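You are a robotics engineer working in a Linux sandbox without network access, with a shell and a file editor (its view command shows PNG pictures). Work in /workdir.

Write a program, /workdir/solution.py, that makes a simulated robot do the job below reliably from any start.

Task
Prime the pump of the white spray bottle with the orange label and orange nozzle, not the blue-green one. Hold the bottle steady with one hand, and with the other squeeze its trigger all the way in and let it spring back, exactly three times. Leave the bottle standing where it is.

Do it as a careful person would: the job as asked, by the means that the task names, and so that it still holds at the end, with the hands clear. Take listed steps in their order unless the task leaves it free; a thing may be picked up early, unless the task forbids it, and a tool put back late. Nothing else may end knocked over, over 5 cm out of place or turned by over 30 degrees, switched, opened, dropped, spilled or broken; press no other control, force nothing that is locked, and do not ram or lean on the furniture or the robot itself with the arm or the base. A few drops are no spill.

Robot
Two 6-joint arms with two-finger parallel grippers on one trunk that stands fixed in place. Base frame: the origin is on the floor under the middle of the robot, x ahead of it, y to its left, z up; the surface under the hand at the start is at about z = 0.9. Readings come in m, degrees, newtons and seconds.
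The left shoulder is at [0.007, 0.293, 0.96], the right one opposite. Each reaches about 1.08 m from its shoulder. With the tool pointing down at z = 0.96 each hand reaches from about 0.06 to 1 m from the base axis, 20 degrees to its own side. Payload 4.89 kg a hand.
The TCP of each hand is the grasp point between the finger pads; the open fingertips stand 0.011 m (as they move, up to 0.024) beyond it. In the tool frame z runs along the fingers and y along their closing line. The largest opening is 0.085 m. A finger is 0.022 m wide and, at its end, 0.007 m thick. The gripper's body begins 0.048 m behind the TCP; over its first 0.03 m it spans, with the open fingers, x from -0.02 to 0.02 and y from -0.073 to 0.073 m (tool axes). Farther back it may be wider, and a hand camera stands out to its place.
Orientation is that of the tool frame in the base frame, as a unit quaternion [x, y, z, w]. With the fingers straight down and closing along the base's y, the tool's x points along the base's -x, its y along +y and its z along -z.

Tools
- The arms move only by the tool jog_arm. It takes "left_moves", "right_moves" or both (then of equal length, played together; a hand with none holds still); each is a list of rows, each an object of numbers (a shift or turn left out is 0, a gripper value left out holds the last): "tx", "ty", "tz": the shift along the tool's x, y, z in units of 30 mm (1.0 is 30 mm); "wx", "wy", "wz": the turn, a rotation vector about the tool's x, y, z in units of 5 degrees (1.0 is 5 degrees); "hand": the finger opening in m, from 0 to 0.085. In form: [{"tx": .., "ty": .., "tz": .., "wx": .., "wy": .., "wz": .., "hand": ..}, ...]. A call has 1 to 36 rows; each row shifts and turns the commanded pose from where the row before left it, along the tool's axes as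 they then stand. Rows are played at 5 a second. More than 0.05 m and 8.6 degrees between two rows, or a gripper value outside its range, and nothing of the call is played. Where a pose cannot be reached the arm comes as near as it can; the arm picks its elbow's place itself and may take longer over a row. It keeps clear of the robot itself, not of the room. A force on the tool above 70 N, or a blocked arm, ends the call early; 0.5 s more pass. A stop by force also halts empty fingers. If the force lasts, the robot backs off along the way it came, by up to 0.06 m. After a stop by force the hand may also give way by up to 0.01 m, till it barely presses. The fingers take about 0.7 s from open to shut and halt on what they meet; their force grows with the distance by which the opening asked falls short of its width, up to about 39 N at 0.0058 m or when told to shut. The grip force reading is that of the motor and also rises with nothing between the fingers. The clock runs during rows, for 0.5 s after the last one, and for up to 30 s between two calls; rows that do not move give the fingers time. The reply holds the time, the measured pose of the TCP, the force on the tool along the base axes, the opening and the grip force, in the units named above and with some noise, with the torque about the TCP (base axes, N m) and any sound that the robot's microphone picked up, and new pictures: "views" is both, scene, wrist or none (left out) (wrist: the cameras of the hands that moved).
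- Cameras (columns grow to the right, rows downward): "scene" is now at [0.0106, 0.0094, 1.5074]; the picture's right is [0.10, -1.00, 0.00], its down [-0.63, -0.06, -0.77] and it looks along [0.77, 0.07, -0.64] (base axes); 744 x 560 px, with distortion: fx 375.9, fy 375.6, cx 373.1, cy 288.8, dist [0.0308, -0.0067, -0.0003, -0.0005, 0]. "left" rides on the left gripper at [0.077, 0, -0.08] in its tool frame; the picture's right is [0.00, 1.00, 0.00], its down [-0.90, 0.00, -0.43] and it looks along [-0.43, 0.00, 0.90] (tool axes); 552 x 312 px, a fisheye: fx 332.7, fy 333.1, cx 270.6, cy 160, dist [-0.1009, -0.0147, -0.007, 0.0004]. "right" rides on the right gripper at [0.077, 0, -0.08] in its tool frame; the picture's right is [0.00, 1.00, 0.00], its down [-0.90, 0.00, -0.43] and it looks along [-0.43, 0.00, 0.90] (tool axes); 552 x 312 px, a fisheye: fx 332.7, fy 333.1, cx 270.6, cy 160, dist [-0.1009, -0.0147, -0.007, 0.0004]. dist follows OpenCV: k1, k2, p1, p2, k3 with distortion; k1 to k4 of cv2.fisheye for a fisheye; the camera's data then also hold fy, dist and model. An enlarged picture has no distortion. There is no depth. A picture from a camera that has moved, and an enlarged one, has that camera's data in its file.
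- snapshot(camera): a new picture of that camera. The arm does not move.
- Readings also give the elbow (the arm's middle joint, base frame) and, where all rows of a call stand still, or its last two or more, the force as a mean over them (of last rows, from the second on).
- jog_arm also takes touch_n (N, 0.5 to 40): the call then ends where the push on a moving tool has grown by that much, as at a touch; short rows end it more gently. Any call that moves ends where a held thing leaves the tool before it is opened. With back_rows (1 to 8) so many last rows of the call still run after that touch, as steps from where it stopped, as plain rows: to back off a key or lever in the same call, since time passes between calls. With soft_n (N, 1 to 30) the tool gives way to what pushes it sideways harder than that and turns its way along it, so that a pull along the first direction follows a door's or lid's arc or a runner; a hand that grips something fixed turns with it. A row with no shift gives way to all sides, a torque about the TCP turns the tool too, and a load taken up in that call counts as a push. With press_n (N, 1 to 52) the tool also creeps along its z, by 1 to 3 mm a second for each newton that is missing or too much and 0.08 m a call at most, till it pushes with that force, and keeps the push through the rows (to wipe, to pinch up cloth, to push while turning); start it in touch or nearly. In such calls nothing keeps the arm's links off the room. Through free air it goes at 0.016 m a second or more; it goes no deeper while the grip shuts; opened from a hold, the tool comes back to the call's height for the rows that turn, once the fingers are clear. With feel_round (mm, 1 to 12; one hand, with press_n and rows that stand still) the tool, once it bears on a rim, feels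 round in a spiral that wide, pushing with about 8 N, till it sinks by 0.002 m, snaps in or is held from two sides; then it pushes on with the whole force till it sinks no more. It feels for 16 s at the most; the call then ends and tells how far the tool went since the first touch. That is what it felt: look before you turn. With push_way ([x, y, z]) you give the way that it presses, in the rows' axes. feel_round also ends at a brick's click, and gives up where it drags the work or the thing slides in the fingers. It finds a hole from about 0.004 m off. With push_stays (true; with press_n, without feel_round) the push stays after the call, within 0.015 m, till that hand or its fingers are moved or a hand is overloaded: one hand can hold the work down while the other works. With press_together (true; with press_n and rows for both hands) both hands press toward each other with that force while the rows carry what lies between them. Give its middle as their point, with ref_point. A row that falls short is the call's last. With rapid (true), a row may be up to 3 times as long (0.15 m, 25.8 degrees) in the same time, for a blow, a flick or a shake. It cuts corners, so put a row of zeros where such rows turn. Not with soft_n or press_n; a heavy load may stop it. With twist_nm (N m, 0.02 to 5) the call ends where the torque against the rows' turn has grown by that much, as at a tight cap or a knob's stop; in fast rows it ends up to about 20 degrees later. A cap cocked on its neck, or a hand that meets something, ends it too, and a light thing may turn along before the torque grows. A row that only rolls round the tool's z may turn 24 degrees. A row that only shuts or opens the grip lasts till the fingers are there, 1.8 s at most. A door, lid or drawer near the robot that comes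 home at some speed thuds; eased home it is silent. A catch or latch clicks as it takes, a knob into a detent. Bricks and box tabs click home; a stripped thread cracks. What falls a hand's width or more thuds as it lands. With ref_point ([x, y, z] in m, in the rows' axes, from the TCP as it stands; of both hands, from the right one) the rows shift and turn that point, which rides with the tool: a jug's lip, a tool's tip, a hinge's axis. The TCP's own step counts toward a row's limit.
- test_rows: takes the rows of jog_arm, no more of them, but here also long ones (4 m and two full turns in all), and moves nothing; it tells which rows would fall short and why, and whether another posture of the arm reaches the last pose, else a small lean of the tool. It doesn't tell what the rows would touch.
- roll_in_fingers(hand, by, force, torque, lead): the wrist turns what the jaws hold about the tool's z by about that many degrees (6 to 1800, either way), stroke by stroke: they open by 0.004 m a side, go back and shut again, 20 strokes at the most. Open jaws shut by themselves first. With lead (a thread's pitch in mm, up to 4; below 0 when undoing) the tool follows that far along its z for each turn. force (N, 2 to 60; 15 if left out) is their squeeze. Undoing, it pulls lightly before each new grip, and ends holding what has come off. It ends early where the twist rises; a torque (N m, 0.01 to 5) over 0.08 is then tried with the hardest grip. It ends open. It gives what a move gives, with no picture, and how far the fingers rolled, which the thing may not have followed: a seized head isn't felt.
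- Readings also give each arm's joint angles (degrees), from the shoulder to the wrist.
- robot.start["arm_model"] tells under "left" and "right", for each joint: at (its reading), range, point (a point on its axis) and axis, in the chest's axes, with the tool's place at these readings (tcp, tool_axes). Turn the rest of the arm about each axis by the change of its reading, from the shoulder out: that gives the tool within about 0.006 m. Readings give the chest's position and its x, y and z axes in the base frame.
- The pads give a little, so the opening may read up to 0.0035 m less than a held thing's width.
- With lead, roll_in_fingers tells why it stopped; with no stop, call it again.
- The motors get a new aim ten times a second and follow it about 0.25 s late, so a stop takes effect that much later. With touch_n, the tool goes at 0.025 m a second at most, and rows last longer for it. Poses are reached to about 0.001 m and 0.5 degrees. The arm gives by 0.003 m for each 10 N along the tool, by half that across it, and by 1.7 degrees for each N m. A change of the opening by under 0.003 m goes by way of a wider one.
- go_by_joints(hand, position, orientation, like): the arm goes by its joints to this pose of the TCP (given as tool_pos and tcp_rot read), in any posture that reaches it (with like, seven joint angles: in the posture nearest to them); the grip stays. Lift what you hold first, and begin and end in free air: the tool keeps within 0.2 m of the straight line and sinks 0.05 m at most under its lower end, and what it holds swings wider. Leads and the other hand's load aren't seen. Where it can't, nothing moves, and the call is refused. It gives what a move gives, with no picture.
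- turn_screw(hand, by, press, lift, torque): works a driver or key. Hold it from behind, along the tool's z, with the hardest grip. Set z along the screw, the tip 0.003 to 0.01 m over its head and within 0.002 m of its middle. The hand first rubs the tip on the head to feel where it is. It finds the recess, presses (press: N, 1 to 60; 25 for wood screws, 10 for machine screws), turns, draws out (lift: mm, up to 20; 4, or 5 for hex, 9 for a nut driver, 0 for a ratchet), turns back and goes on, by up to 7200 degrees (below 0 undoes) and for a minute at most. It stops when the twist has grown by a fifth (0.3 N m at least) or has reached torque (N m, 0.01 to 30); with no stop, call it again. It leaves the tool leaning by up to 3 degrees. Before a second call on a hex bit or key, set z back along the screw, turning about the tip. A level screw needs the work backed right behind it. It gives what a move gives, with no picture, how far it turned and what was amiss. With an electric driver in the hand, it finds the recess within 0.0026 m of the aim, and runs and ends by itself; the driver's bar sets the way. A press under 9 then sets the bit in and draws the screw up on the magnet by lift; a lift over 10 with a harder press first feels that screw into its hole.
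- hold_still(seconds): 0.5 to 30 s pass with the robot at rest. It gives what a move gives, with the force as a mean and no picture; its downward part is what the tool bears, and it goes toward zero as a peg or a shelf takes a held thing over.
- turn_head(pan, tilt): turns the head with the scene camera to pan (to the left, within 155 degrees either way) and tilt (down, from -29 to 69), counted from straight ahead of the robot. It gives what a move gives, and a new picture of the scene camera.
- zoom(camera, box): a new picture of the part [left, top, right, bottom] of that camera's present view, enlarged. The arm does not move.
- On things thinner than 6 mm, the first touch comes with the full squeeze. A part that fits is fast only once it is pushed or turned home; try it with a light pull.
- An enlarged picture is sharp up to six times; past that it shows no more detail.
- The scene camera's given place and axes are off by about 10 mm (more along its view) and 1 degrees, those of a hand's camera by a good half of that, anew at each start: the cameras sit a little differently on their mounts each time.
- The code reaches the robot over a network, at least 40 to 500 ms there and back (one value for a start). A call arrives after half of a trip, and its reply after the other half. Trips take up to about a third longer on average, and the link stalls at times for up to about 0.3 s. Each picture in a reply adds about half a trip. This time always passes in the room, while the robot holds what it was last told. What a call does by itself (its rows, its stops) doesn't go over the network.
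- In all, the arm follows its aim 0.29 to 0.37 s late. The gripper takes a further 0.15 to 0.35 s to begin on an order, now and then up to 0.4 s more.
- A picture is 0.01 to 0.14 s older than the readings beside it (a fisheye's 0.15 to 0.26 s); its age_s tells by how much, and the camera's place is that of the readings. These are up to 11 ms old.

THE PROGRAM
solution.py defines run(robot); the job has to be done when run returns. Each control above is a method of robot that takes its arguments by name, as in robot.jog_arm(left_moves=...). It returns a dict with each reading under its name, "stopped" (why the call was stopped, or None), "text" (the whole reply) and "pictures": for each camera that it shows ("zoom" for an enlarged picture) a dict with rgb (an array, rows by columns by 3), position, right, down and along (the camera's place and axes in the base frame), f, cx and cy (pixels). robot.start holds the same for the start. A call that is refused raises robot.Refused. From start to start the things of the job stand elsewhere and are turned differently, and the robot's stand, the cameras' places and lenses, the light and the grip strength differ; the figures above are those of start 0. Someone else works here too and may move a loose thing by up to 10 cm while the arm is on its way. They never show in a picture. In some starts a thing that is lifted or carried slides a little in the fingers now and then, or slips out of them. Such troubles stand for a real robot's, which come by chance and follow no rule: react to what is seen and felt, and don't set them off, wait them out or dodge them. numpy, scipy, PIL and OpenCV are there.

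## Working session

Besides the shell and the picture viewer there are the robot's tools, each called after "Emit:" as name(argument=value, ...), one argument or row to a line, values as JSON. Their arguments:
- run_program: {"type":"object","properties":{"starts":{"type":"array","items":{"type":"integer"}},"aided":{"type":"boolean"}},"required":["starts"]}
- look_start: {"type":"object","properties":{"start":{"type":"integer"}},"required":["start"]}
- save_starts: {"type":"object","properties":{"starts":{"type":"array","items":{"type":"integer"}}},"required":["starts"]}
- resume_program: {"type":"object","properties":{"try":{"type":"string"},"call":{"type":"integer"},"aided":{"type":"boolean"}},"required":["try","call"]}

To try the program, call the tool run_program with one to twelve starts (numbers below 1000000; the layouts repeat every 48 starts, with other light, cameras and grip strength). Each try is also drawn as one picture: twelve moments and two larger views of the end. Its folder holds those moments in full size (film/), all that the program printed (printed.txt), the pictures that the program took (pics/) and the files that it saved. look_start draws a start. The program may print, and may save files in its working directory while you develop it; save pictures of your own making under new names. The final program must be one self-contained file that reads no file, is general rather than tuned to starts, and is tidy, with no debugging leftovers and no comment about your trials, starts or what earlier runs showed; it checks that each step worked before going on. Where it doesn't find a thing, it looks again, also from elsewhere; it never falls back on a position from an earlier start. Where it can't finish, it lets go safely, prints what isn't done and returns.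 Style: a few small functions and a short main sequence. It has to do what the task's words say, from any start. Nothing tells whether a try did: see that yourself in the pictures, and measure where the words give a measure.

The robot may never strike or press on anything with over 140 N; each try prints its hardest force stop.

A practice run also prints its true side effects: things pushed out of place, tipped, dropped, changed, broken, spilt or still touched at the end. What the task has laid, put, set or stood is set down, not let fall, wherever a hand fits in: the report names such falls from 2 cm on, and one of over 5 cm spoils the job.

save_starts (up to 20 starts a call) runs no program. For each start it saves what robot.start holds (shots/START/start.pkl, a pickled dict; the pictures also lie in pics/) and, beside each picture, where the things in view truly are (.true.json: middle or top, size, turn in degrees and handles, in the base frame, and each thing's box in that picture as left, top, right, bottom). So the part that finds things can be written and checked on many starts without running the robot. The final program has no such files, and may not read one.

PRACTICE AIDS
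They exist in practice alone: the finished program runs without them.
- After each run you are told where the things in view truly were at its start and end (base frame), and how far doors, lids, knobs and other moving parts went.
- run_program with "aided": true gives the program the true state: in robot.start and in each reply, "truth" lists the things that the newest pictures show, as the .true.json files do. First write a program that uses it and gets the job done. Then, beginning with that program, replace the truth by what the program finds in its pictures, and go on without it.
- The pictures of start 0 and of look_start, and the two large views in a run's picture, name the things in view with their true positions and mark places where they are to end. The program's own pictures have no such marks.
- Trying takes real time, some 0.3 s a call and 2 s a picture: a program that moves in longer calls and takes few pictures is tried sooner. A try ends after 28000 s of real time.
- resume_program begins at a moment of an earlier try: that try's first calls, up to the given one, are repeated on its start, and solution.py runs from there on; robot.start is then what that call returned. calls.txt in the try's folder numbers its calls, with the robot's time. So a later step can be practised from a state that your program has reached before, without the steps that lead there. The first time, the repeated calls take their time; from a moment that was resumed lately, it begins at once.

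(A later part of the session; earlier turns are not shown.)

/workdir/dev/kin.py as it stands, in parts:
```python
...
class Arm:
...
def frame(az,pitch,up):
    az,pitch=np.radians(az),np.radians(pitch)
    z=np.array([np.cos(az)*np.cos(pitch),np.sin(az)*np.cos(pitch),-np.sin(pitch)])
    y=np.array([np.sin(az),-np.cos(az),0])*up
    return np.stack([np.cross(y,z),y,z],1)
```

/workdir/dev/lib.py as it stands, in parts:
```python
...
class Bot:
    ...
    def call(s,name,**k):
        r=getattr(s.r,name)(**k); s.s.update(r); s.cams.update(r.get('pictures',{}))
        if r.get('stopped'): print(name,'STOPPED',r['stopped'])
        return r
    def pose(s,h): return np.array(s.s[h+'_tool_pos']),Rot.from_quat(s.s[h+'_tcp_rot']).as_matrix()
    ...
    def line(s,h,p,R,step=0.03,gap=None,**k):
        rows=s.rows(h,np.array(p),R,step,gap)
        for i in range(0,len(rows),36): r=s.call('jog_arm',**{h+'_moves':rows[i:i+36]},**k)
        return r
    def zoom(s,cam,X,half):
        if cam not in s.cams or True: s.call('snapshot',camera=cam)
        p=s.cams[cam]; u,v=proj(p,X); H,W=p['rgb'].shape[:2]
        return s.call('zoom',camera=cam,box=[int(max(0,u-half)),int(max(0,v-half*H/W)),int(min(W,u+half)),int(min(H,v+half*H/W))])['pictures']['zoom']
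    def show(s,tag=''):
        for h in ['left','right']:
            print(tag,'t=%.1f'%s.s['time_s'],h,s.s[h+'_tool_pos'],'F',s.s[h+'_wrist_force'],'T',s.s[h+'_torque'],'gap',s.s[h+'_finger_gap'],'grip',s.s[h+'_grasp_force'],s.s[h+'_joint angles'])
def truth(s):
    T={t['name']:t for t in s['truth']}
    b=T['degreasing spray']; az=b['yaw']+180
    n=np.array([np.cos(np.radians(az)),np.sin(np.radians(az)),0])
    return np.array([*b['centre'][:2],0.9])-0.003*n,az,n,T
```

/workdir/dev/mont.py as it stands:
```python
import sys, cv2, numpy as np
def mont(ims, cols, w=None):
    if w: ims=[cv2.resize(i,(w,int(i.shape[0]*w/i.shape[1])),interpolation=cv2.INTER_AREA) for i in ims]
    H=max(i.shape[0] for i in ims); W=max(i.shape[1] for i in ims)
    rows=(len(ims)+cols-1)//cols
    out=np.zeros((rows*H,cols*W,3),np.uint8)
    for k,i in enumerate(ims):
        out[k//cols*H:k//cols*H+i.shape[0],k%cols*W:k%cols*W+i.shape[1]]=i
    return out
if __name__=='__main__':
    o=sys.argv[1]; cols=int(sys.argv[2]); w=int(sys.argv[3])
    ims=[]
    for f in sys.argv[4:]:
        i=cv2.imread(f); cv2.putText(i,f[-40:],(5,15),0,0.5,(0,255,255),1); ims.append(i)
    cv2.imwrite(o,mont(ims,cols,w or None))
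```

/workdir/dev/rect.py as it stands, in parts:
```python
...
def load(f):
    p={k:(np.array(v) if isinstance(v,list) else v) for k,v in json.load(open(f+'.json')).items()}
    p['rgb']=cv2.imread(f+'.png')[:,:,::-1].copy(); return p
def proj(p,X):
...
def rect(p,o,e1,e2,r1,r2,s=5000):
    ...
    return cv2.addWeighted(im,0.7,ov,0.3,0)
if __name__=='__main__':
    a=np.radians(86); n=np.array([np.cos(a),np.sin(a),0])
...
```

```bash
cd /workdir; head -14 runs/006_start6/printed.txt; python3 dev/mont.py dev/m1.png 3 0 runs/006_start6/pics/*zoom.png
```

```text
start t=27.5 trig -0.0 [0.852, -0.023, 1.035] -58.0 0 gap 0.0855 grip 0.0 Fs [-0.4  0.2  0. ] Fh [ 0.3  0.1 -1.6] pos [0. 0. 0.] hgap 0.0463 28.8 []
push t=29.3 trig -0.0 [0.852, -0.023, 1.035] -58.0 0 gap 0.0855 grip 0.0 Fs [-0.5 -0.1  0.4] Fh [ 0.9 -0.3 -0.9] pos [-0.   1.5 -0.2] hgap 0.0463 28.8 []
push t=30.9 trig -0.0 [0.852, -0.023, 1.035] -58.0 0 gap 0.0855 grip 0.1 Fs [ 0.6 -0.4 -0.1] Fh [0.6 0.1 0.1] pos [-0.2  4.3 -0.4] hgap 0.0463 29.0 []
push t=32.5 trig -0.0 [0.852, -0.023, 1.035] -58.0 0 gap 0.0855 grip 0.1 Fs [-0.7 -0.1 -0.2] Fh [ 0.2 -0.2 -0.2] pos [0.2 6.5 0.2] hgap 0.0463 29.0 []
push t=34.0 trig -0.0 [0.852, -0.023, 1.035] -58.0 0 gap 0.0855 grip 0.0 Fs [-0.   0.3  0.4] Fh [-0.5  0.3 -1.3] pos [0.3 7.7 0.1] hgap 0.0463 28.9 []
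push t=35.6 trig -0.0 [0.852, -0.023, 1.035] -58.0 0 gap 0.0855 grip 0.2 Fs [ 1.1 -2.9  0.6] Fh [0.6 3.2 0.4] pos [ 0.3  9.4 -0.3] hgap 0.0463 28.3 []
push t=37.1 trig -0.0 [0.852, -0.024, 1.035] -58.0 1 gap 0.0855 grip 0.2 Fs [ 2.2 -4.6  0.2] Fh [ 0.6  3.8 -1.1] pos [ 0.7 10.5 -0.5] hgap 0.0463 29.0 []
push t=38.7 trig 2.1 [0.853, -0.024, 1.035] -58.0 1 gap 0.0855 grip 0.9 Fs [ 2.  -5.5 -0.2] Fh [ 1.  5. -1.] pos [ 0.7 12.2 -0. ] hgap 0.0463 28.4 []
push t=40.3 trig 3.1 [0.853, -0.025, 1.036] -58.0 1 gap 0.0855 grip 0.4 Fs [ 0.1 -6.2 -0.1] Fh [ 1.2  7.5 -0.6] pos [ 1.  14.  -0.4] hgap 0.0463 28.2 []
push t=41.8 trig 6.3 [0.853, -0.025, 1.036] -58.0 1 gap 0.0854 grip 0.4 Fs [ 1.6 -7.9 -0.9] Fh [1.5 9.  0.2] pos [ 0.5 16.  -0.1] hgap 0.0463 28.9 []
push t=43.4 trig 7.7 [0.853, -0.026, 1.036] -58.0 1 gap 0.0854 grip 0.9 Fs [ 1.8 -8.1  0.1] Fh [ 0.4  8.3 -0. ] pos [ 0.3 16.9 -0.5] hgap 0.0463 28.3 []
push t=45.0 trig 9.5 [0.853, -0.026, 1.036] -58.0 1 gap 0.0854 grip 0.7 Fs [ 2.2 -9.4  0. ] Fh [1.9 8.2 0.3] pos [ 0.4 18.7 -0.4] hgap 0.0463 28.7 []
push t=46.5 trig 11.7 [0.854, -0.026, 1.036] -58.0 2 gap 0.0854 grip 0.0 Fs [ 1.7 -8.6 -1.6] Fh [ 2.1 10.5 -0.5] pos [ 0.2 20.4 -0.2] hgap 0.0463 28.7 ['heard: click']
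push t=48.1 trig 13.8 [0.854, -0.027, 1.036] -58.0 2 gap 0.0854 grip 1.0 Fs [ 2.6 -9.3 -0.7] Fh [ 1.9 11.9 -1.5] pos [ 0.1 22.2 -0.6] hgap 0.0463 28.5 []
```

View /workdir/dev/m1.png

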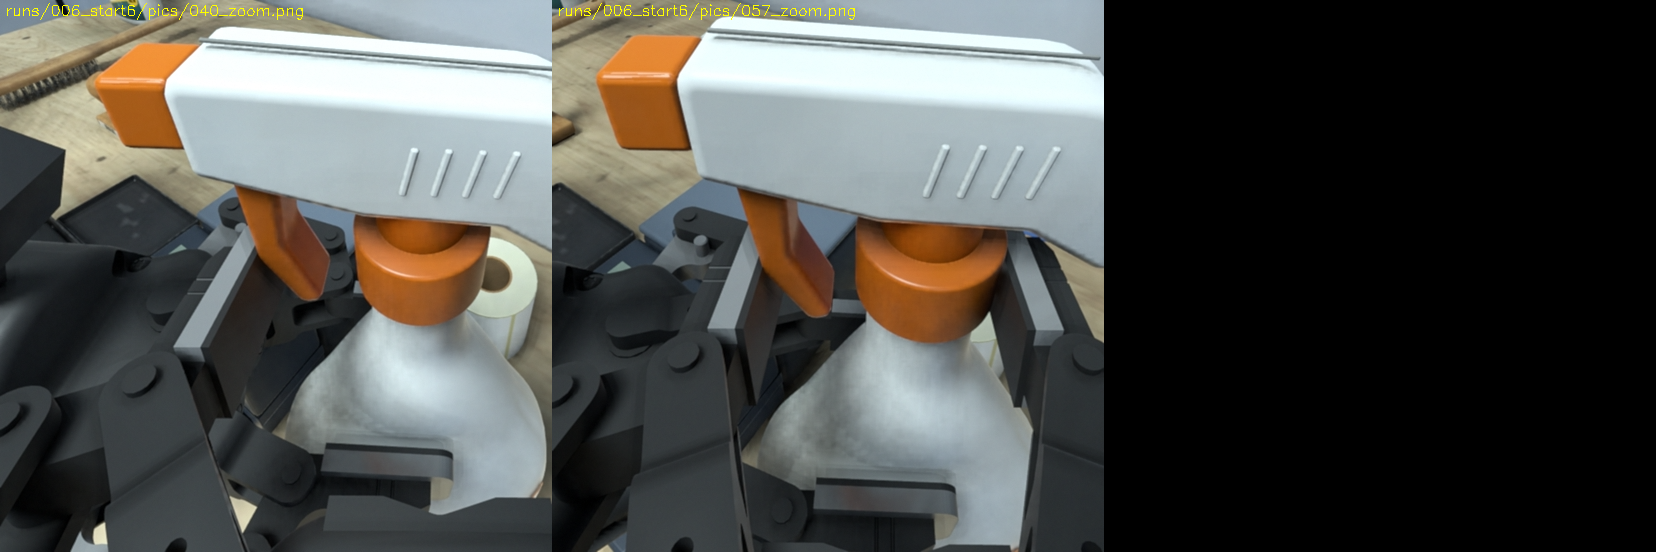

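```bash
cd /workdir; cat > dev/t3.py <<'E'
import sys; sys.path.insert(0,'dev')
from rect import *; from kin import *; import pickle
from mont import mont
ims=[]
for s in range(8):
    st=pickle.load(open(f'shots/{s}/start.pkl','rb'))
    for h in ['left','right']:
        p=st['pictures'][h]; R=Rot.from_quat(st[h+'_tcp_rot']).as_matrix(); o=np.array(st[h+'_tool_pos'])
        im=p['rgb'][:,:,::-1].copy()
        im=cv2.resize(im,None,fx=2,fy=2,interpolation=cv2.INTER_CUBIC)
        for sg in (1,-1):
            X=np.array([[0.011,sg*0.0426,0.011],[0.011,sg*0.0496,0.011],[0.011,sg*0.0496,-0.0265],[0.011,sg*0.0426,-0.0265]])@R.T+o
            cv2.polylines(im,[(proj(p,X)*2+.5).astype(np.int32)],True,(0,0,255),1)
        ims.append(np.hstack([im[400:,130:350],im[400:,740:960]]))
    print(np.round(R.T@(p['position']-o),4),p['f'],p['cx'],p['cy'],p['rgb'].shape,st['pictures']['scene']['f'],st['pictures']['scene']['rgb'].shape)
cv2.imwrite('dev/r.png',mont(ims,4))
a=np.radians(122); n=np.array([np.cos(a),np.sin(a),0]); v=np.array([-n[1],n[0],0])
o=np.array([0.851,-0.023,0.9])-0.003*n
p=load('runs/005_start6/pics/006_left'); 
i1=rect(p,o,v,[0,0,1],(-.06,.06),(-0.01,.29),3000)
p=load('runs/005_start6/pics/008_right'); 
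i2=rect(p,o,n,[0,0,1],(-.07,.07),(-0.01,.29),3000)
cv2.imwrite('dev/r2.png',np.hstack([i1,i2]))
E
python3 dev/t3.py
```

```text
[ 0.0779  0.0002 -0.0805] 332.7 270.6 160.0 (312, 552, 3) 375.9 (560, 744, 3)
[ 0.0776  0.001  -0.0807] 332.7 270.6 160.0 (312, 552, 3) 289.3 (560, 744, 3)
[ 0.0771  0.001  -0.0804] 332.7 270.6 160.0 (312, 552, 3) 344.9 (560, 744, 3)
[ 0.0765  0.001  -0.0805] 332.7 270.6 160.0 (312, 552, 3) 288.3 (560, 744, 3)
[ 0.0768  0.0013 -0.0805] 332.7 270.6 160.0 (312, 552, 3) 375.8 (560, 744, 3)
[ 0.0776 -0.0007 -0.0801] 332.7 270.6 160.0 (312, 552, 3) 363.9 (560, 744, 3)
[ 0.078   0.0004 -0.0804] 332.7 270.6 160.0 (312, 552, 3) 357.1 (560, 744, 3)
[ 0.0764  0.0009 -0.0804] 332.7 270.6 160.0 (312, 552, 3) 294.8 (560, 744, 3)
```

View /workdir/dev/r.png

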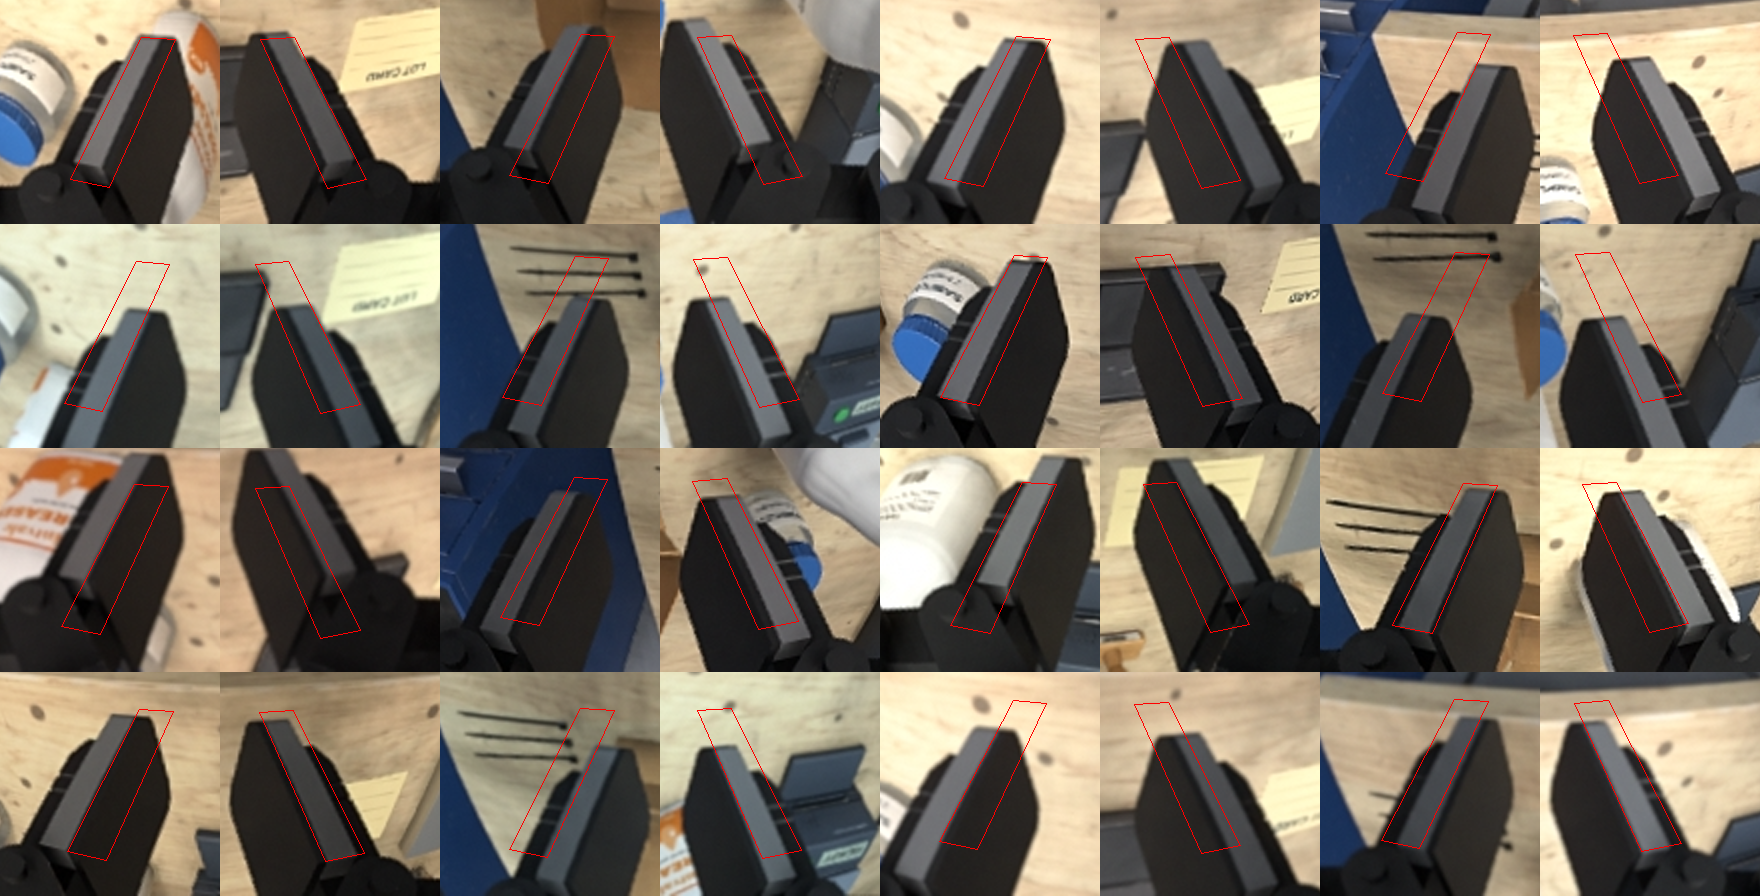

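View /workdir/dev/r2.png

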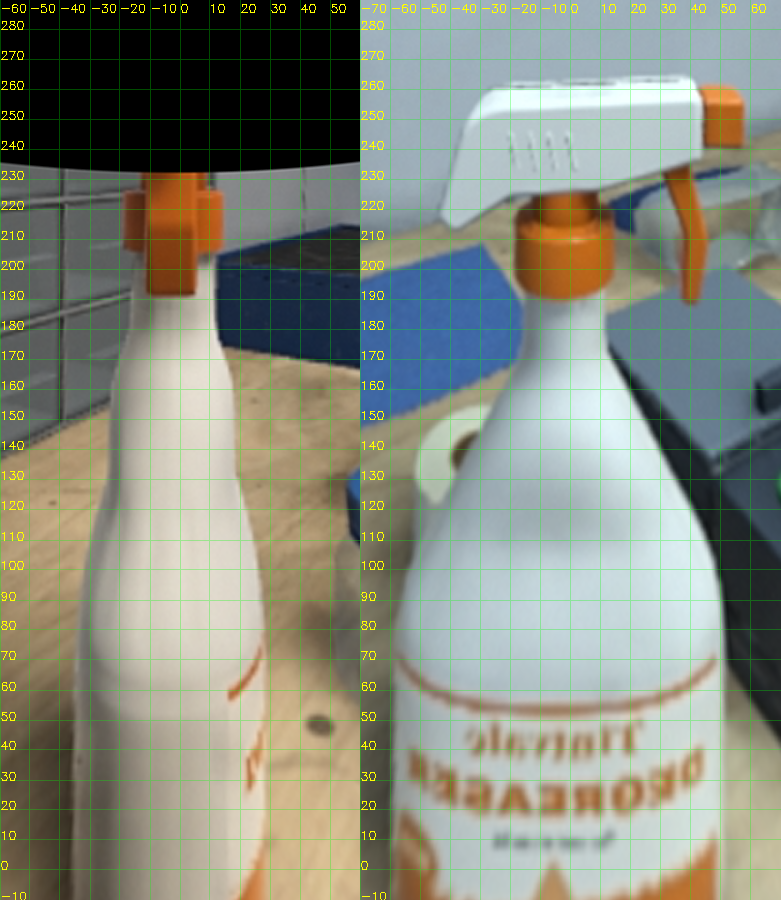

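```bash
cd /workdir; cat > dev/plan0.py <<'E'
import sys; sys.path.insert(0,'dev')
from kin import *; import pickle, json, itertools
from scipy.spatial import cKDTree
np.set_printoptions(precision=3,suppress=True,linewidth=150)
Z=np.array([0,0,1.])
def box(c,h,R=np.eye(3),d=0.005):
    ax=[np.linspace(-a,a,max(2,int(2*a/d)+1)) for a in h]
    G=np.stack(np.meshgrid(*ax),-1).reshape(-1,3)
    G=G[(np.abs(np.abs(G)-h)<1e-9).any(1)]
    return G@R.T+c
def link(a,b,hw,ht):
    a,b=np.array([0,*a]),np.array([0,*b]); z=(b-a)/np.linalg.norm(b-a); x=np.array([1.,0,0])
    return box((a+b)/2,[hw,ht,np.linalg.norm(b-a)/2+ht*.7],np.stack([x,np.cross(z,x),z],1))
def cyl(r,z0,z1):
    t,z=np.meshgrid(np.arange(0,6.28,0.13),np.arange(z0,z1+1e-6,0.006)); return np.stack([r*np.cos(t),r*np.sin(t),z],-1).reshape(-1,3)
def hand(g):
    y=0.037-(0.085-g)/2; adv=np.sqrt(0.0575**2-y*y)-0.044
    pads=[];rest=[]
    for s in (1,-1):
        pads.append(box([0,s*(g/2+0.0067),-0.0075+adv],[0.011,0.0067,0.0187]))
        k=(s*(g/2+0.008),-0.032+adv); o=(s*(g/2+0.024),-0.038+adv)
        rest+= [link((s*0.013,-0.076),k,0.0195,0.006),link(k,o,0.0135,0.007),link(o,(s*0.062,-0.085+adv),0.0135,0.0065),link((s*.03,-.082),(s*0.062,-0.085+adv),0.007,0.006)]
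    rest+=[box([0,0,-0.073],[0.015,0.025,0.025]),cyl(0.0378,-0.25,-0.097),box([-0.041,0,-0.0965],[0.014,0.03,0.0175])]
    Rc=Rot.from_rotvec([0,-0.445,0]).as_matrix()
    rest+=[box([0.079,0,-0.094],[0.0125,0.0135,0.012],Rc),box([0.052,0,-0.107],[0.018,0.005,0.005],Rc)]
    return np.vstack(pads),np.vstack(rest)
HEAD=np.vstack([box([0.008,0,0.252],[0.036,0.012,0.017]),box([-0.034,0,0.24],[0.007,0.012,0.018]),box([-0.024,0,0.24],[0.005,0.012,0.012]),box([0.051,0,0.258],[0.007,0.009,0.009])])
TRIG=box([0.042,0,0.22],[0.005,0.007,0.021])
def body():
    P=[]
    for z in np.arange(0.06,0.225,0.005):
        a=np.interp(z,[0.09,0.11,0.134,0.16,0.18,0.204,0.205],[.052,.048,.037,.024,.0135,.0135,.016]); b=np.interp(z,[0.09,0.11,0.134,0.16,0.18,0.204,0.205],[.029,.027,.023,.018,.0135,.0135,.016])
        t=np.arange(0,6.28,0.15); P.append(np.stack([a*np.cos(t),b*np.sin(t),0*t+z],1))
    return np.vstack(P)
BODY=body()
def hold_pose(az,pitch,up,z=0.145):
    R=frame(az,pitch,up); return np.array([0,0,z])-0.008*R[:,2],R
def sq_pose(az,pitch,up,z=0.207):
    R=frame(az,pitch,up); c=R[:,1]*np.sign(R[0,1]); t=np.array([0.041,0,0]); zz=frame(az,0,up)[:,2]
    lo,hi=sorted([0,t@zz])
    return np.array([0,0,z])+c*((t@c-0.016)/2)+zz*(hi+lo)/2+0.000*zz,R
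def dist(A,B): return cKDTree(A).query(B)[0].min()
if __name__=='__main__':
    put=lambda P,pr:P@pr[1].T+pr[0]
    H46,H85,S80,S52=hand(0.047),hand(0.085),hand(0.08),hand(0.052)
    print('squeeze clearance to head / bottle body (mm); az 90=straight side; az<90 comes from the tail side')
    for up in (1,-1):
      for p in (0,10,20,30):
        print(up,p,[ (az,int(1000*min(dist(put(np.vstack(S),sq_pose(az,p,up)),HEAD) for S in (S80,S52))),int(1000*dist(put(S52[1],sq_pose(az,p,up)),np.vstack([BODY,TRIG])))) for az in (60,75,90,105,120)])
    print('hold clearance to head+trigger, lowest point')
    for up in (1,-1):
      for p in (0,10,15,20,25,30):
        print(up,p,[ (az,int(1000*dist(put(H46[1],hold_pose(az,p,up)),np.vstack([HEAD,TRIG])))) for az in (0,30,60,90,120,150,180)],put(H46[1],hold_pose(0,p,up))[:,2].min().round(3))
    print('hand-hand: rows hold az (0 from tail, 180 from nozzle; between = squeezer side)')
    azs=(-40,-20,0,20,40,140,160,180,200,220)
    print(azs)
    for hp,hu in [(0,1),(10,1),(25,-1)]:
      for sp,su in [(0,1),(15,1),(20,-1)]:
        for saz in (65,90,115):
            S=put(np.vstack(S80),sq_pose(saz,sp,su)); t=cKDTree(S)
            print((hp,hu),(sp,su),saz,[int(1000*t.query(put(np.vstack(H46),hold_pose(az,hp,hu)))[0].min()) for az in azs])
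E
python3 dev/plan0.py
```

```text
squeeze clearance to head / bottle body (mm); az 90=straight side; az<90 comes from the tail side
1 0 [(60, 0, 5), (75, 1, 5), (90, 4, 7), (105, 4, 0), (120, 4, 1)]
1 10 [(60, 0, 4), (75, 1, 4), (90, 1, 5), (105, 4, 2), (120, 5, 1)]
1 20 [(60, 0, 4), (75, 0, 3), (90, 1, 1), (105, 1, 0), (120, 1, 1)]
1 30 [(60, 0, 3), (75, 0, 3), (90, 0, 1), (105, 2, 1), (120, 1, 0)]
-1 0 [(60, 0, 5), (75, 1, 5), (90, 4, 7), (105, 4, 0), (120, 4, 1)]
-1 10 [(60, 0, 4), (75, 1, 4), (90, 1, 5), (105, 4, 2), (120, 5, 1)]
-1 20 [(60, 0, 4), (75, 0, 3), (90, 1, 1), (105, 1, 0), (120, 1, 1)]
-1 30 [(60, 0, 3), (75, 0, 3), (90, 0, 1), (105, 2, 1), (120, 1, 0)]
hold clearance to head+trigger, lowest point
1 0 [(0, 44), (30, 44), (60, 50), (90, 39), (120, 34), (150, 34), (180, 33)] 0.09
1 10 [(0, 28), (30, 28), (60, 41), (90, 33), (120, 28), (150, 17), (180, 12)] 0.106
1 15 [(0, 19), (30, 19), (60, 33), (90, 31), (120, 25), (150, 9), (180, 2)] 0.114
1 20 [(0, 10), (30, 10), (60, 26), (90, 28), (120, 21), (150, 5), (180, 1)] 0.123
1 25 [(0, 1), (30, 2), (60, 17), (90, 26), (120, 17), (150, 2), (180, 1)] 0.132
1 30 [(0, 2), (30, 1), (60, 8), (90, 19), (120, 8), (150, 1), (180, 1)] 0.14
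-1 0 [(0, 50), (30, 50), (60, 50), (90, 39), (120, 34), (150, 34), (180, 36)] 0.05
-1 10 [(0, 35), (30, 35), (60, 45), (90, 33), (120, 28), (150, 26), (180, 27)] 0.07
-1 15 [(0, 28), (30, 28), (60, 38), (90, 31), (120, 25), (150, 21), (180, 21)] 0.081
-1 20 [(0, 21), (30, 21), (60, 32), (90, 28), (120, 21), (150, 16), (180, 15)] 0.092
-1 25 [(0, 14), (30, 14), (60, 24), (90, 26), (120, 17), (150, 11), (180, 8)] 0.104
-1 30 [(0, 6), (30, 6), (60, 17), (90, 23), (120, 13), (150, 4), (180, 0)] 0.114
hand-hand: rows hold az (0 from tail, 180 from nozzle; between = squeezer side)
(-40, -20, 0, 20, 40, 140, 160, 180, 200, 220)
(0, 1) (0, 1) 65 [23, 14, 1, 0, 0, 1, 18, 22, 25, 31]
(0, 1) (0, 1) 90 [28, 23, 23, 11, 1, 0, 1, 18, 22, 28]
(0, 1) (0, 1) 115 [31, 31, 25, 23, 21, 0, 0, 0, 19, 25]
(0, 1) (15, 1) 65 [29, 24, 13, 1, 1, 1, 13, 22, 28, 28]
(0, 1) (15, 1) 90 [28, 30, 29, 18, 3, 0, 1, 13, 23, 28]
(0, 1) (15, 1) 115 [29, 28, 28, 29, 19, 1, 0, 0, 14, 26]
(0, 1) (20, -1) 65 [30, 24, 13, 0, 1, 1, 11, 23, 27, 27]
(0, 1) (20, -1) 90 [27, 31, 29, 18, 2, 0, 0, 11, 24, 27]
(0, 1) (20, -1) 115 [29, 27, 27, 31, 19, 0, 0, 0, 12, 27]
(10, 1) (0, 1) 65 [15, 14, 1, 0, 0, 0, 11, 15, 20, 24]
(10, 1) (0, 1) 90 [22, 17, 15, 10, 1, 0, 1, 11, 17, 21]
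(10, 1) (0, 1) 115 [26, 25, 19, 16, 13, 0, 0, 2, 12, 19]
(10, 1) (15, 1) 65 [21, 15, 3, 0, 0, 0, 10, 16, 18, 21]
(10, 1) (15, 1) 90 [21, 23, 22, 9, 1, 0, 1, 11, 16, 19]
(10, 1) (15, 1) 115 [24, 22, 21, 23, 11, 0, 0, 1, 13, 17]
(10, 1) (20, -1) 65 [21, 13, 2, 0, 0, 1, 8, 15, 17, 21]
(10, 1) (20, -1) 90 [20, 23, 20, 7, 1, 0, 1, 9, 15, 18]
(10, 1) (20, -1) 115 [23, 21, 20, 23, 10, 0, 0, 0, 11, 16]
(25, -1) (0, 1) 65 [3, 1, 0, 0, 0, 0, 0, 1, 2, 12]
(25, -1) (0, 1) 90 [9, 8, 1, 0, 1, 0, 0, 0, 1, 4]
(25, -1) (0, 1) 115 [17, 13, 9, 6, 1, 0, 0, 0, 0, 1]
(25, -1) (15, 1) 65 [4, 1, 0, 0, 0, 0, 0, 1, 2, 11]
(25, -1) (15, 1) 90 [8, 10, 2, 1, 0, 0, 0, 0, 1, 3]
(25, -1) (15, 1) 115 [16, 11, 7, 9, 0, 0, 0, 0, 1, 0]
(25, -1) (20, -1) 65 [2, 1, 0, 0, 0, 0, 0, 1, 3, 11]
(25, -1) (20, -1) 90 [8, 9, 1, 0, 0, 0, 0, 0, 1, 3]
(25, -1) (20, -1) 115 [16, 10, 7, 7, 0, 0, 0, 0, 0, 1]
```

```bash
cd /workdir; cat > dev/plan1.py <<'E'
import sys; sys.path.insert(0,'dev')
from plan0 import *
s0=pickle.load(open('shots/0/start.pkl','rb'))
ARMS={h:Arm(s0,h) for h in ['left','right']}
def aik(h,p,R,flip):
    sg=1 if h=='left' else -1; M=np.array([1,sg,1.])
    z=R[:,2]*M; x=R[:,0]*M; W=p*M-0.242*z; d=W-[0.06,0.42,0.96]; rho=np.hypot(*d[:2])
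    th=np.arctan2(d[1],d[0])+np.arcsin(0.127/rho); m=np.array([-np.sin(th),np.cos(th),0]); f=np.array([m[1],-m[0],0])
    k=np.cross(z,m); k*=(-1 if flip else 1)/np.linalg.norm(k)
    w1=d-0.1*k; r=np.hypot(w1@f,w1[2]); c=(r*r-0.425**2-0.392**2)/(2*0.425*0.392)
    slack=0.817-r
    j5=np.degrees(np.arccos(-m@z)); j6=np.degrees(np.arccos(np.clip(-x@k,-1,1)))
    el=np.arccos(np.clip(c,-1,1)); a=np.arctan2(w1[2],w1@f)+el/2
    return dict(slack=slack,j5=j5,j6=j6,w1z=w1[2]+0.06-0.055*abs(k[2])-0.04*np.hypot(*k[:2]),elz=0.06+0.425*np.sin(a),k=k)
def layouts():
    for s in range(36):
        T={}
        for c in ['scene','left','right']:
            for t in json.load(open(f'shots/{s}/pics/000_{c}.true.json'))['things']: T.setdefault(t['name'],t)
        b=T['degreasing spray']; yield s,np.array([*b['centre'][:2],0.9]),(b['yaw']+360)%360-180,np.array(T['sample jar']['centre'])
def iv(a):
    return (min(a),max(a)) if a else None
if __name__=='__main__':
  print(aik('left',np.array(s0['left_tool_pos']),np.diag([-1,1,-1.]),False))
  for s,o,noz,j in sorted(layouts(),key=lambda l:-l[1][0])[:10]:
    print(s,o,noz,'dist',np.hypot(o[0]-.06,o[1]-.42).round(3),np.hypot(o[0]-.06,o[1]+.42).round(3),'cab',round(j[0]+.32-o[0],3))
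    for h in ARMS:
        out={}
        for role,z,opts in [('hold',0.147,[(0,1,1),(5,1,1),(10,1,1),(20,-1,0),(25,-1,0)]),('sq',0.2,[(-10,1,1),(0,1,1),(10,1,1),(10,-1,0),(20,-1,0)])]:
            for p,up,flip in opts:
                ok=[]
                for az in range(-100,101,2):
                    R=frame(az,p,up); r=aik(h,o+z*Z-0.008*R[:,2],R,flip)
                    if r['slack']>0.002 and r['w1z']>0.095 and r['j5']>15: ok.append(az)
                out[role,p,'F' if flip else 'N']=iv(ok)
        print('   ',h,' '.join(f'{k[0]}{k[1]}{k[2]}:{v}' for k,v in out.items() if v))
E
python3 dev/plan1.py
```

```text
{'slack': np.float64(0.20531136210104928), 'j5': np.float64(90.0), 'j6': np.float64(23.594483363436183), 'w1z': np.float64(0.4875000000000001), 'elz': np.float64(0.4848719972691237), 'k': array([ 0.916, -0.4  ,  0.   ])}
20 [ 0.995 -0.098  0.9  ] -88.0 dist 1.069 0.989 cab 0.08
    left hold25N:(-54, -8) sq20N:(-50, -12)
    right hold0F:(-16, 54) hold5F:(-12, 48) hold10F:(-6, 42) hold20N:(68, 82) hold25N:(-36, 80) sq-10F:(-22, 68) sq0F:(-12, 50) sq10F:(2, 34) sq10N:(74, 74) sq20N:(-32, 78)
7 [ 0.981 -0.134  0.9  ] -173.0 dist 1.075 0.964 cab 0.144
    left hold25N:(-50, -14) sq20N:(-46, -18)
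    right hold0F:(-26, 60) hold5F:(-20, 54) hold10F:(-16, 48) hold20N:(66, 84) hold25N:(-48, 84) sq-10F:(-32, 72) sq0F:(-22, 56) sq10F:(-10, 42) sq10N:(72, 72) sq20N:(-44, 82)
1 [ 0.958 -0.123  0.9  ] -52.0 dist 1.049 0.946 cab 0.167
    left hold0F:(-40, -24) hold25N:(-66, 0) sq-10F:(-50, -14) sq20N:(-64, -4)
    right hold0F:(-30, 66) hold5F:(-24, 60) hold10F:(-20, 54) hold20N:(-52, 88) hold25N:(-52, 88) sq-10F:(-38, 74) sq0F:(-26, 62) sq10F:(-14, 50) sq10N:(72, 74) sq20N:(-50, 86)
26 [ 0.946 -0.108  0.9  ] 12.0 dist 1.031 0.939 cab 0.129
    left hold0F:(-50, -10) hold5F:(-42, -20) hold25N:(-76, 8) sq-10F:(-60, -4) sq0F:(-42, -20) sq20N:(-72, 6)
    right hold0F:(-30, 68) hold5F:(-26, 62) hold10F:(-20, 56) hold20N:(-54, 90) hold25N:(-54, 90) sq-10F:(-40, 74) sq0F:(-26, 66) sq10F:(-16, 52) sq10N:(74, 74) sq20N:(-50, 88)
28 [ 0.944 -0.112  0.9  ] 133.0 dist 1.032 0.936 cab 0.131
    left hold0F:(-52, -12) hold5F:(-42, -20) hold25N:(-76, 8) sq-10F:(-60, -4) sq0F:(-42, -20) sq20N:(-72, 4)
    right hold0F:(-30, 70) hold5F:(-26, 62) hold10F:(-22, 58) hold20N:(-56, 92) hold25N:(-54, 90) sq-10F:(-40, 74) sq0F:(-28, 66) sq10F:(-16, 52) sq10N:(74, 74) sq20N:(-52, 88)
10 [ 0.889 -0.045  0.9  ] 114.0 dist 0.951 0.91 cab 0.236
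    left hold0F:(-76, 18) hold5F:(-70, 12) hold10F:(-64, 8) hold20N:(-100, 40) hold25N:(-98, 40) sq-10F:(-84, 26) sq0F:(-72, 14) sq10F:(-60, 2) sq10N:(-84, -84) sq20N:(-96, 36)
    right hold0F:(-32, 74) hold5F:(-26, 72) hold10F:(-22, 68) hold20N:(-56, 100) hold25N:(-56, 100) sq-10F:(-58, 78) sq0F:(-28, 74) sq10F:(-18, 64) sq10N:(-56, 78) sq20N:(-54, 98)
30 [ 0.883 -0.141  0.9  ] -53.0 dist 0.996 0.869 cab 0.142
    left hold0F:(-68, 0) hold5F:(-62, -6) hold10F:(-54, -12) hold20N:(-94, -84) hold25N:(-92, 18) sq-10F:(-80, 6) sq0F:(-64, -6) sq10F:(-44, -22) sq20N:(-90, 14)
    right hold0F:(-46, 68) hold5F:(-40, 68) hold10F:(-36, 68) hold20N:(-70, 100) hold25N:(-70, 100) sq-10F:(-64, 72) sq0F:(-44, 68) sq10F:(-32, 66) sq10N:(-66, 72) sq20N:(-66, 98)
2 [ 0.87  -0.135  0.9  ] 155.0 dist 0.982 0.859 cab 0.205
    left hold0F:(-72, 4) hold5F:(-66, -2) hold10F:(-60, -8) hold20N:(-98, -84) hold25N:(-96, 24) sq-10F:(-90, 10) sq0F:(-68, 0) sq10F:(-54, -14) sq10N:(-90, -90) sq20N:(-96, 20)
    right hold0F:(-48, 68) hold5F:(-42, 68) hold10F:(-38, 70) hold20N:(-70, 100) hold25N:(-70, 100) sq-10F:(-64, 72) sq0F:(-46, 68) sq10F:(-34, 68) sq10N:(-66, 96) sq20N:(-68, 100)
23 [ 0.855 -0.037  0.9  ] 13.0 dist 0.917 0.882 cab 0.22
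    left hold0F:(-80, 24) hold5F:(-76, 20) hold10F:(-72, 16) hold20N:(-100, 50) hold25N:(-100, 48) sq-10F:(-84, 52) sq0F:(-80, 22) sq10F:(-68, 12) sq10N:(-84, 48) sq20N:(-100, 46)
    right hold0F:(-36, 76) hold5F:(-32, 76) hold10F:(-26, 74) hold20N:(-60, 100) hold25N:(-60, 100) sq-10F:(-56, 78) sq0F:(-34, 76) sq10F:(-24, 70) sq10N:(-58, 78) sq20N:(-58, 100)
6 [ 0.851 -0.023  0.9  ] 122.0 dist 0.907 0.885 cab 0.274
    left hold0F:(-80, 28) hold5F:(-78, 22) hold10F:(-74, 18) hold20N:(-100, 52) hold25N:(-100, 52) sq-10F:(-84, 54) sq0F:(-80, 24) sq10F:(-70, 14) sq10N:(-84, 52) sq20N:(-100, 50)
    right hold0F:(-36, 76) hold5F:(-30, 76) hold10F:(-26, 74) hold20N:(-58, 100) hold25N:(-58, 100) sq-10F:(-56, 80) sq0F:(-32, 76) sq10F:(-22, 72) sq10N:(-56, 80) sq20N:(-56, 100)
```

```bash
cd /workdir; cat > dev/e4.py <<'E'
def run(robot):
    b=Bot(robot); arms={h:Arm(robot.start,h) for h in ['left','right']}
    Z=np.array([0,0,1.]); H='left'
    def rep(tag):
        b.call('snapshot',camera='left')
        o,az,n,T=truth(b.s); R=b.pose(H)[1]; t=T['degreasing spray']
        print(tag,'t=%.1f'%b.s['time_s'],t['centre'],t['yaw'],t['tilt'],'gap',b.s[H+'_finger_gap'],'grip',b.s[H+'_grasp_force'],'F',np.round(R.T@b.s[H+'_wrist_force'],1),'T',np.round(R.T@b.s[H+'_torque'],2))
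        return o,az,n
    o,az,n=rep('start')
    b.line('right',b.pose('right')[0]+[-0.1,-0.15,0.1],b.pose('right')[1])
    for eps,z in [(20,0.147),(35,0.147),(50,0.147),(65,0.147),(82,0.147),(45,0.157),(45,0.167)]:
        R=frame(az+180+eps,3,1); p=o+z*Z-0.002*R[:,2]
        b.line(H,p-0.13*R[:,2],R); b.line(H,p,R,step=0.015)
        b.call('jog_arm',left_moves=[{'hand':0.0}]+[{}]*4); rep('eps %d z %.3f closed'%(eps,z))
        b.call('hold_still',seconds=5); rep('  later')
        if eps==50: b.zoom(H,p,150)
        b.call('jog_arm',left_moves=[{'hand':0.085}]+[{}]*4); o,az,n=rep('  open')
        b.line(H,p-0.13*R[:,2],R)
E
cat dev/kin.py dev/lib.py dev/e4.py > solution.py
```

```text
(no output)
```

Emit:
resume_program(
  try="005_start6",
  call=4,
  aided=true,
)

```text
start 6: the program ran to its end; ended at 129 s after 67 calls; force stops 0; side effects: none; picture: runs/007_start6/film.png
truly, at the start (base frame, m): degreasing spray middle [0.851, -0.023, 1.035], turned -58.0 degrees; degreasing spray trigger middle [0.831, 0.008, 1.125], turned to -0.0 degrees (shut 0.0, open 20.0); jar lid middle [0.805, -0.16, 0.979], turned -90.0 degrees; ink pad middle [0.835, 0.3, 0.908], turned -90.0 degrees; sample jar middle [0.805, -0.16, 0.941], turned -90.0 degrees; print button middle [0.853, 0.09, 0.976], slid to -0.0 (shut 0.0, open 0.002); cardboard box middle [0.805, -0.335, 0.944], turned -95.0 degrees; label printer middle [0.885, 0.12, 0.937], turned -90.0 degrees; lot card middle [0.785, 0.48, 0.9], turned -88.0 degrees
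truly, at the end (base frame, m): degreasing spray middle [0.853, -0.021, 1.035], turned -50.0 degrees; degreasing spray trigger middle [0.83, 0.007, 1.125], turned to -0.0 degrees (shut 0.0, open 20.0); jar lid middle [0.805, -0.16, 0.979], turned -90.0 degrees; print button middle [0.853, 0.09, 0.976], slid to -0.0 (shut 0.0, open 0.002); sample jar middle [0.805, -0.16, 0.941], turned -90.0 degrees; label printer middle [0.885, 0.12, 0.937], turned -90.0 degrees; printer lid middle [0.933, 0.12, 0.98], turned to -0.0 degrees (shut 0.0, open 105.0); label roll middle [0.965, -0.01, 0.929], turned 180.0 degrees; cardboard box middle [0.805, -0.335, 0.944], turned -95.0 degrees; right workbench drawer middle [0.853, -0.179, 0.778], slid to 0.0 (shut 0.0, open 0.415); ink pad middle [0.835, 0.3, 0.908], turned -90.0 degrees; cable tie middle [0.745, -0.503, 0.902], turned -90.0 degrees; cable tie middle [0.766, -0.503, 0.902], turned -87.0 degrees; cable tie middle [0.787, -0.503, 0.902], turned -84.0 degrees
truly, parts that move: degreasing spray trigger turns from 0 (shut) to 20 (open) degrees: -0 at the start, -0 to -0 on the way, -0 at the end; print button slides from 0 (shut) to 2 (open) mm: -0 at the start, -0 to -0 on the way, -0 at the end; printer lid turns from 0 (shut) to 105 (open) degrees: -0 at the start, -0 to -0 on the way, -0 at the end; right workbench drawer slides from 0 (shut) to 415 (open) mm: 0 at the start, 0 to 0 on the way, 0 at the end; middle left fixings cabinet drawer slides from 0 (shut) to 125 (open) mm: 0 at the start, 0 to 0 on the way, 0 at the end; top left fixings cabinet drawer slides from 0 (shut) to 125 (open) mm: 0 at the start, 0 to 0 on the way, 0 at the end; bottom left fixings cabinet drawer slides from 0 (shut) to 125 (open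) mm: 0 at the start, 0 to 0 on the way, 0 at the end
start t=10.0 [0.851, -0.023, 1.035] -58.0 0 gap 0.085 grip 0.0 F [0.7 0.5 0.6] T [0.   0.01 0.01]
eps 20 z 0.147 closed t=18.6 [0.851, -0.023, 1.035] -55.0 0 gap 0.0507 grip 27.2 F [ 3.  -0.2  0.4] T [-0.06 -0.13  0.23]
  later t=24.5 [0.851, -0.023, 1.035] -55.0 0 gap 0.0507 grip 26.6 F [ 2.8 -0.5  0.3] T [-0.02 -0.14  0.27]
  open t=27.1 [0.851, -0.023, 1.035] -55.0 0 gap 0.085 grip 0.1 F [0.3 0.8 0.5] T [-0.03 -0.   -0.01]
eps 35 z 0.147 closed t=35.3 [0.852, -0.022, 1.035] -52.0 0 gap 0.0557 grip 27.5 F [ 3.2 -0.3 -0.4] T [-0.07  0.02  0.  ]
  later t=41.2 [0.852, -0.022, 1.035] -52.0 0 gap 0.0557 grip 28.2 F [ 2.3 -0.1 -0.1] T [-0.03 -0.02  0.02]
  open t=43.7 [0.852, -0.022, 1.035] -52.0 0 gap 0.0849 grip 0.0 F [-0.4 -0.1 -0.2] T [ 0.01 -0.02 -0.01]
eps 50 z 0.147 closed t=52.1 [0.853, -0.021, 1.035] -51.0 0 gap 0.065 grip 28.8 F [-0.1  1.3 -0.3] T [ 0.03 -0.07  0.18]
  later t=58.0 [0.853, -0.021, 1.035] -51.0 0 gap 0.065 grip 28.5 F [ 0.2  0.8 -0.2] T [ 0.03 -0.05  0.15]
  open t=60.7 [0.853, -0.021, 1.035] -51.0 0 gap 0.0852 grip 0.0 F [ 0.3  0.8 -0.1] T [-0.03  0.02 -0.02]
eps 65 z 0.147 closed t=69.0 [0.853, -0.022, 1.035] -51.0 0 gap 0.0691 grip 28.4 F [0.9 0.3 0.2] T [-0.07  0.03  0.04]
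  later t=74.8 [0.853, -0.022, 1.035] -51.0 0 gap 0.0691 grip 28.4 F [ 0.2  0.4 -0.9] T [ 0.01 -0.05  0.05]
  open t=77.2 [0.853, -0.022, 1.035] -51.0 0 gap 0.0854 grip 0.1 F [-0.2  0.2 -0. ] T [-0.01 -0.01  0.01]
eps 82 z 0.147 closed t=85.2 [0.853, -0.022, 1.035] -51.0 0 gap 0.0 grip 17.8 F [ 0.2 -0.4  0.8] T [-0.01 -0.03  0.03]
  later t=91.0 [0.853, -0.022, 1.035] -51.0 0 gap 0.0 grip 17.8 F [-0.2 -0.3 -0.3] T [ 0.01 -0.01 -0.  ]
  open t=94.0 [0.853, -0.022, 1.035] -51.0 0 gap 0.0853 grip 0.3 F [ 0.4 -0.7  0. ] T [-0.01  0.01 -0.  ]
eps 45 z 0.157 closed t=102.4 [0.853, -0.021, 1.035] -51.0 0 gap 0.0553 grip 28.4 F [ 0.3 -0.  -0. ] T [-0.08 -0.03  0.02]
  later t=108.2 [0.853, -0.021, 1.035] -51.0 0 gap 0.0553 grip 28.4 F [ 0.3 -0.   0.1] T [-0.    0.   -0.03]
  open t=110.8 [0.853, -0.021, 1.035] -50.0 0 gap 0.0852 grip 0.1 F [-0.1  0.   0.5] T [-0.02  0.01 -0.02]
eps 45 z 0.167 closed t=118.7 [0.854, -0.021, 1.035] -50.0 0 gap 0.047 grip 28.4 F [-0.4  1.3 -0.2] T [0.   0.01 0.01]
  later t=124.5 [0.854, -0.021, 1.035] -50.0 0 gap 0.047 grip 28.2 F [ 0.4  0.6 -0.6] T [-0.03  0.01  0.05]
  open t=127.1 [0.853, -0.021, 1.035] -50.0 0 gap 0.0849 grip 0.0 F [ 0.8  0.2 -0. ] T [0.   0.03 0.01]
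```

```bash
cd /workdir; cat > dev/e5.py <<'E'
def run(robot):
    b=Bot(robot); arms={h:Arm(robot.start,h) for h in ['left','right']}
    pl=b.pose('left')[0]
    b.line('left',pl,Rot.from_rotvec([0,0,-np.pi/2]).as_matrix()@b.pose('left')[1]@Rot.from_rotvec([0,0,0]).as_matrix())
    pr=b.pose('right')[0]
    b.zoom('right',pl,276)
    b.line('right',pr,Rot.from_rotvec([0,-np.radians(120),0]).as_matrix()@frame(45,0,1) if 0 else Rot.from_rotvec([0,np.radians(45),0]).as_matrix()@b.pose('right')[1])
    r=b.call('turn_head',pan=0,tilt=69)
    b.call('snapshot',camera='right')
    b.line('right',np.array([0.55,-0.25,1.3]),Rot.from_rotvec([0,0,np.radians(-25)]).as_matrix()@Rot.from_rotvec([0,np.radians(55),0]).as_matrix()@b.pose('right')[1])
    b.call('snapshot',camera='right'); b.show()
    b.line('left',np.array([0.5,0.15,1.35]),Rot.from_rotvec([0,0,np.radians(-75)]).as_matrix()@b.pose('left')[1])
    b.call('turn_head',pan=15,tilt=15); p,R=b.pose('left'); print(p,R)
    b.zoom('scene',p-0.09*R[:,2],70)
E
cat dev/kin.py dev/lib.py dev/e5.py > solution.py
```

```text
(no output)
```

Emit:
run_program(
  starts=[20],
  aided=true,
)

```text
start 20: the program ran to its end; ended at 19 s after 12 calls; force stops 0; side effects: none; picture: runs/008_start20/film.png
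truly, at the start (base frame, m): degreasing spray middle [0.995, -0.098, 1.035], turned 92.0 degrees; degreasing spray trigger middle [0.996, -0.135, 1.125], turned to -0.0 degrees (shut 0.0, open 20.0); cardboard box middle [0.755, -0.285, 0.944], turned -95.0 degrees; jar lid middle [0.755, -0.11, 0.979], turned -90.0 degrees; cable tie middle [0.695, -0.453, 0.902], turned -90.0 degrees; cable tie middle [0.716, -0.453, 0.902], turned -87.0 degrees; sample jar middle [0.755, -0.11, 0.941], turned -90.0 degrees; cable tie middle [0.737, -0.453, 0.902], turned -84.0 degrees
truly, at the end (base frame, m): degreasing spray middle [0.995, -0.098, 1.035], turned 92.0 degrees; degreasing spray trigger middle [0.996, -0.135, 1.125], turned to -0.0 degrees (shut 0.0, open 20.0); jar lid middle [0.755, -0.11, 0.979], turned -90.0 degrees; cardboard box middle [0.755, -0.285, 0.944], turned -95.0 degrees; sample jar middle [0.755, -0.11, 0.941], turned -90.0 degrees
truly, parts that move: degreasing spray trigger turns from 0 (shut) to 20 (open) degrees: -0 at the start, -0 to -0 on the way, -0 at the end
 t=12.2 left [0.458, 0.1232, 1.2094] F [-0.7, -0.3, 0.0] T [-0.02, -0.02, -0.01] gap 0.0854 grip 0.0 [21.0, -1.1, 0.0, 81.3, 80.1, 89.9, -69.0]
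 t=12.2 right [0.5489, -0.2497, 1.2984] F [0.6, 0.5, 0.7] T [-0.02, 0.01, 0.0] gap 0.0853 grip 0.1 [-5.3, 58.4, 0.0, 5.5, -36.7, 70.6, -3.5]
[0.4985 0.1489 1.3501] [[ 0.9657  0.2598  0.0003]
 [ 0.2598 -0.9656 -0.002 ]
 [-0.0003  0.002  -1.    ]]
```

```bash
cd /workdir; ls runs/008_start20/pics/*.png | xargs -n1 basename | tr '\n' ' '; cd runs/008_start20/pics; python3 ../../../dev/mont.py ../../../dev/m1.png 3 560 $(ls *_scene.png | sed -n 2p) $(ls *_right.png | tail -1) $(ls *zoom.png | tail -1); cd /workdir; python3 - <<'E'
import sys,glob; sys.path.insert(0,'dev')
from rect import *
f=sorted(glob.glob('runs/008_start20/pics/*zoom.png'))[-1][:-4]
R=np.array([[0.9657,0.2598,0.0003],[0.2598,-0.9656,-0.002],[-0.0003,0.002,-1.]]); p=np.array([0.4985,0.1489,1.3501])
i=rect(load(f),p-0.054*R[:,0],R[:,1],-R[:,2],(-.08,.08),(0.03,.15),3500)
m=cv2.imread('dev/m1.png'); cv2.imwrite('dev/m1.png',np.hstack([m[:420,:1120],i[:420]]))
E
```

```text
000_left.png 000_right.png 000_scene.png 002_right.png 003_zoom.png 006_scene.png 007_right.png 009_right.png 012_scene.png 013_scene.png 014_zoom.png 
```

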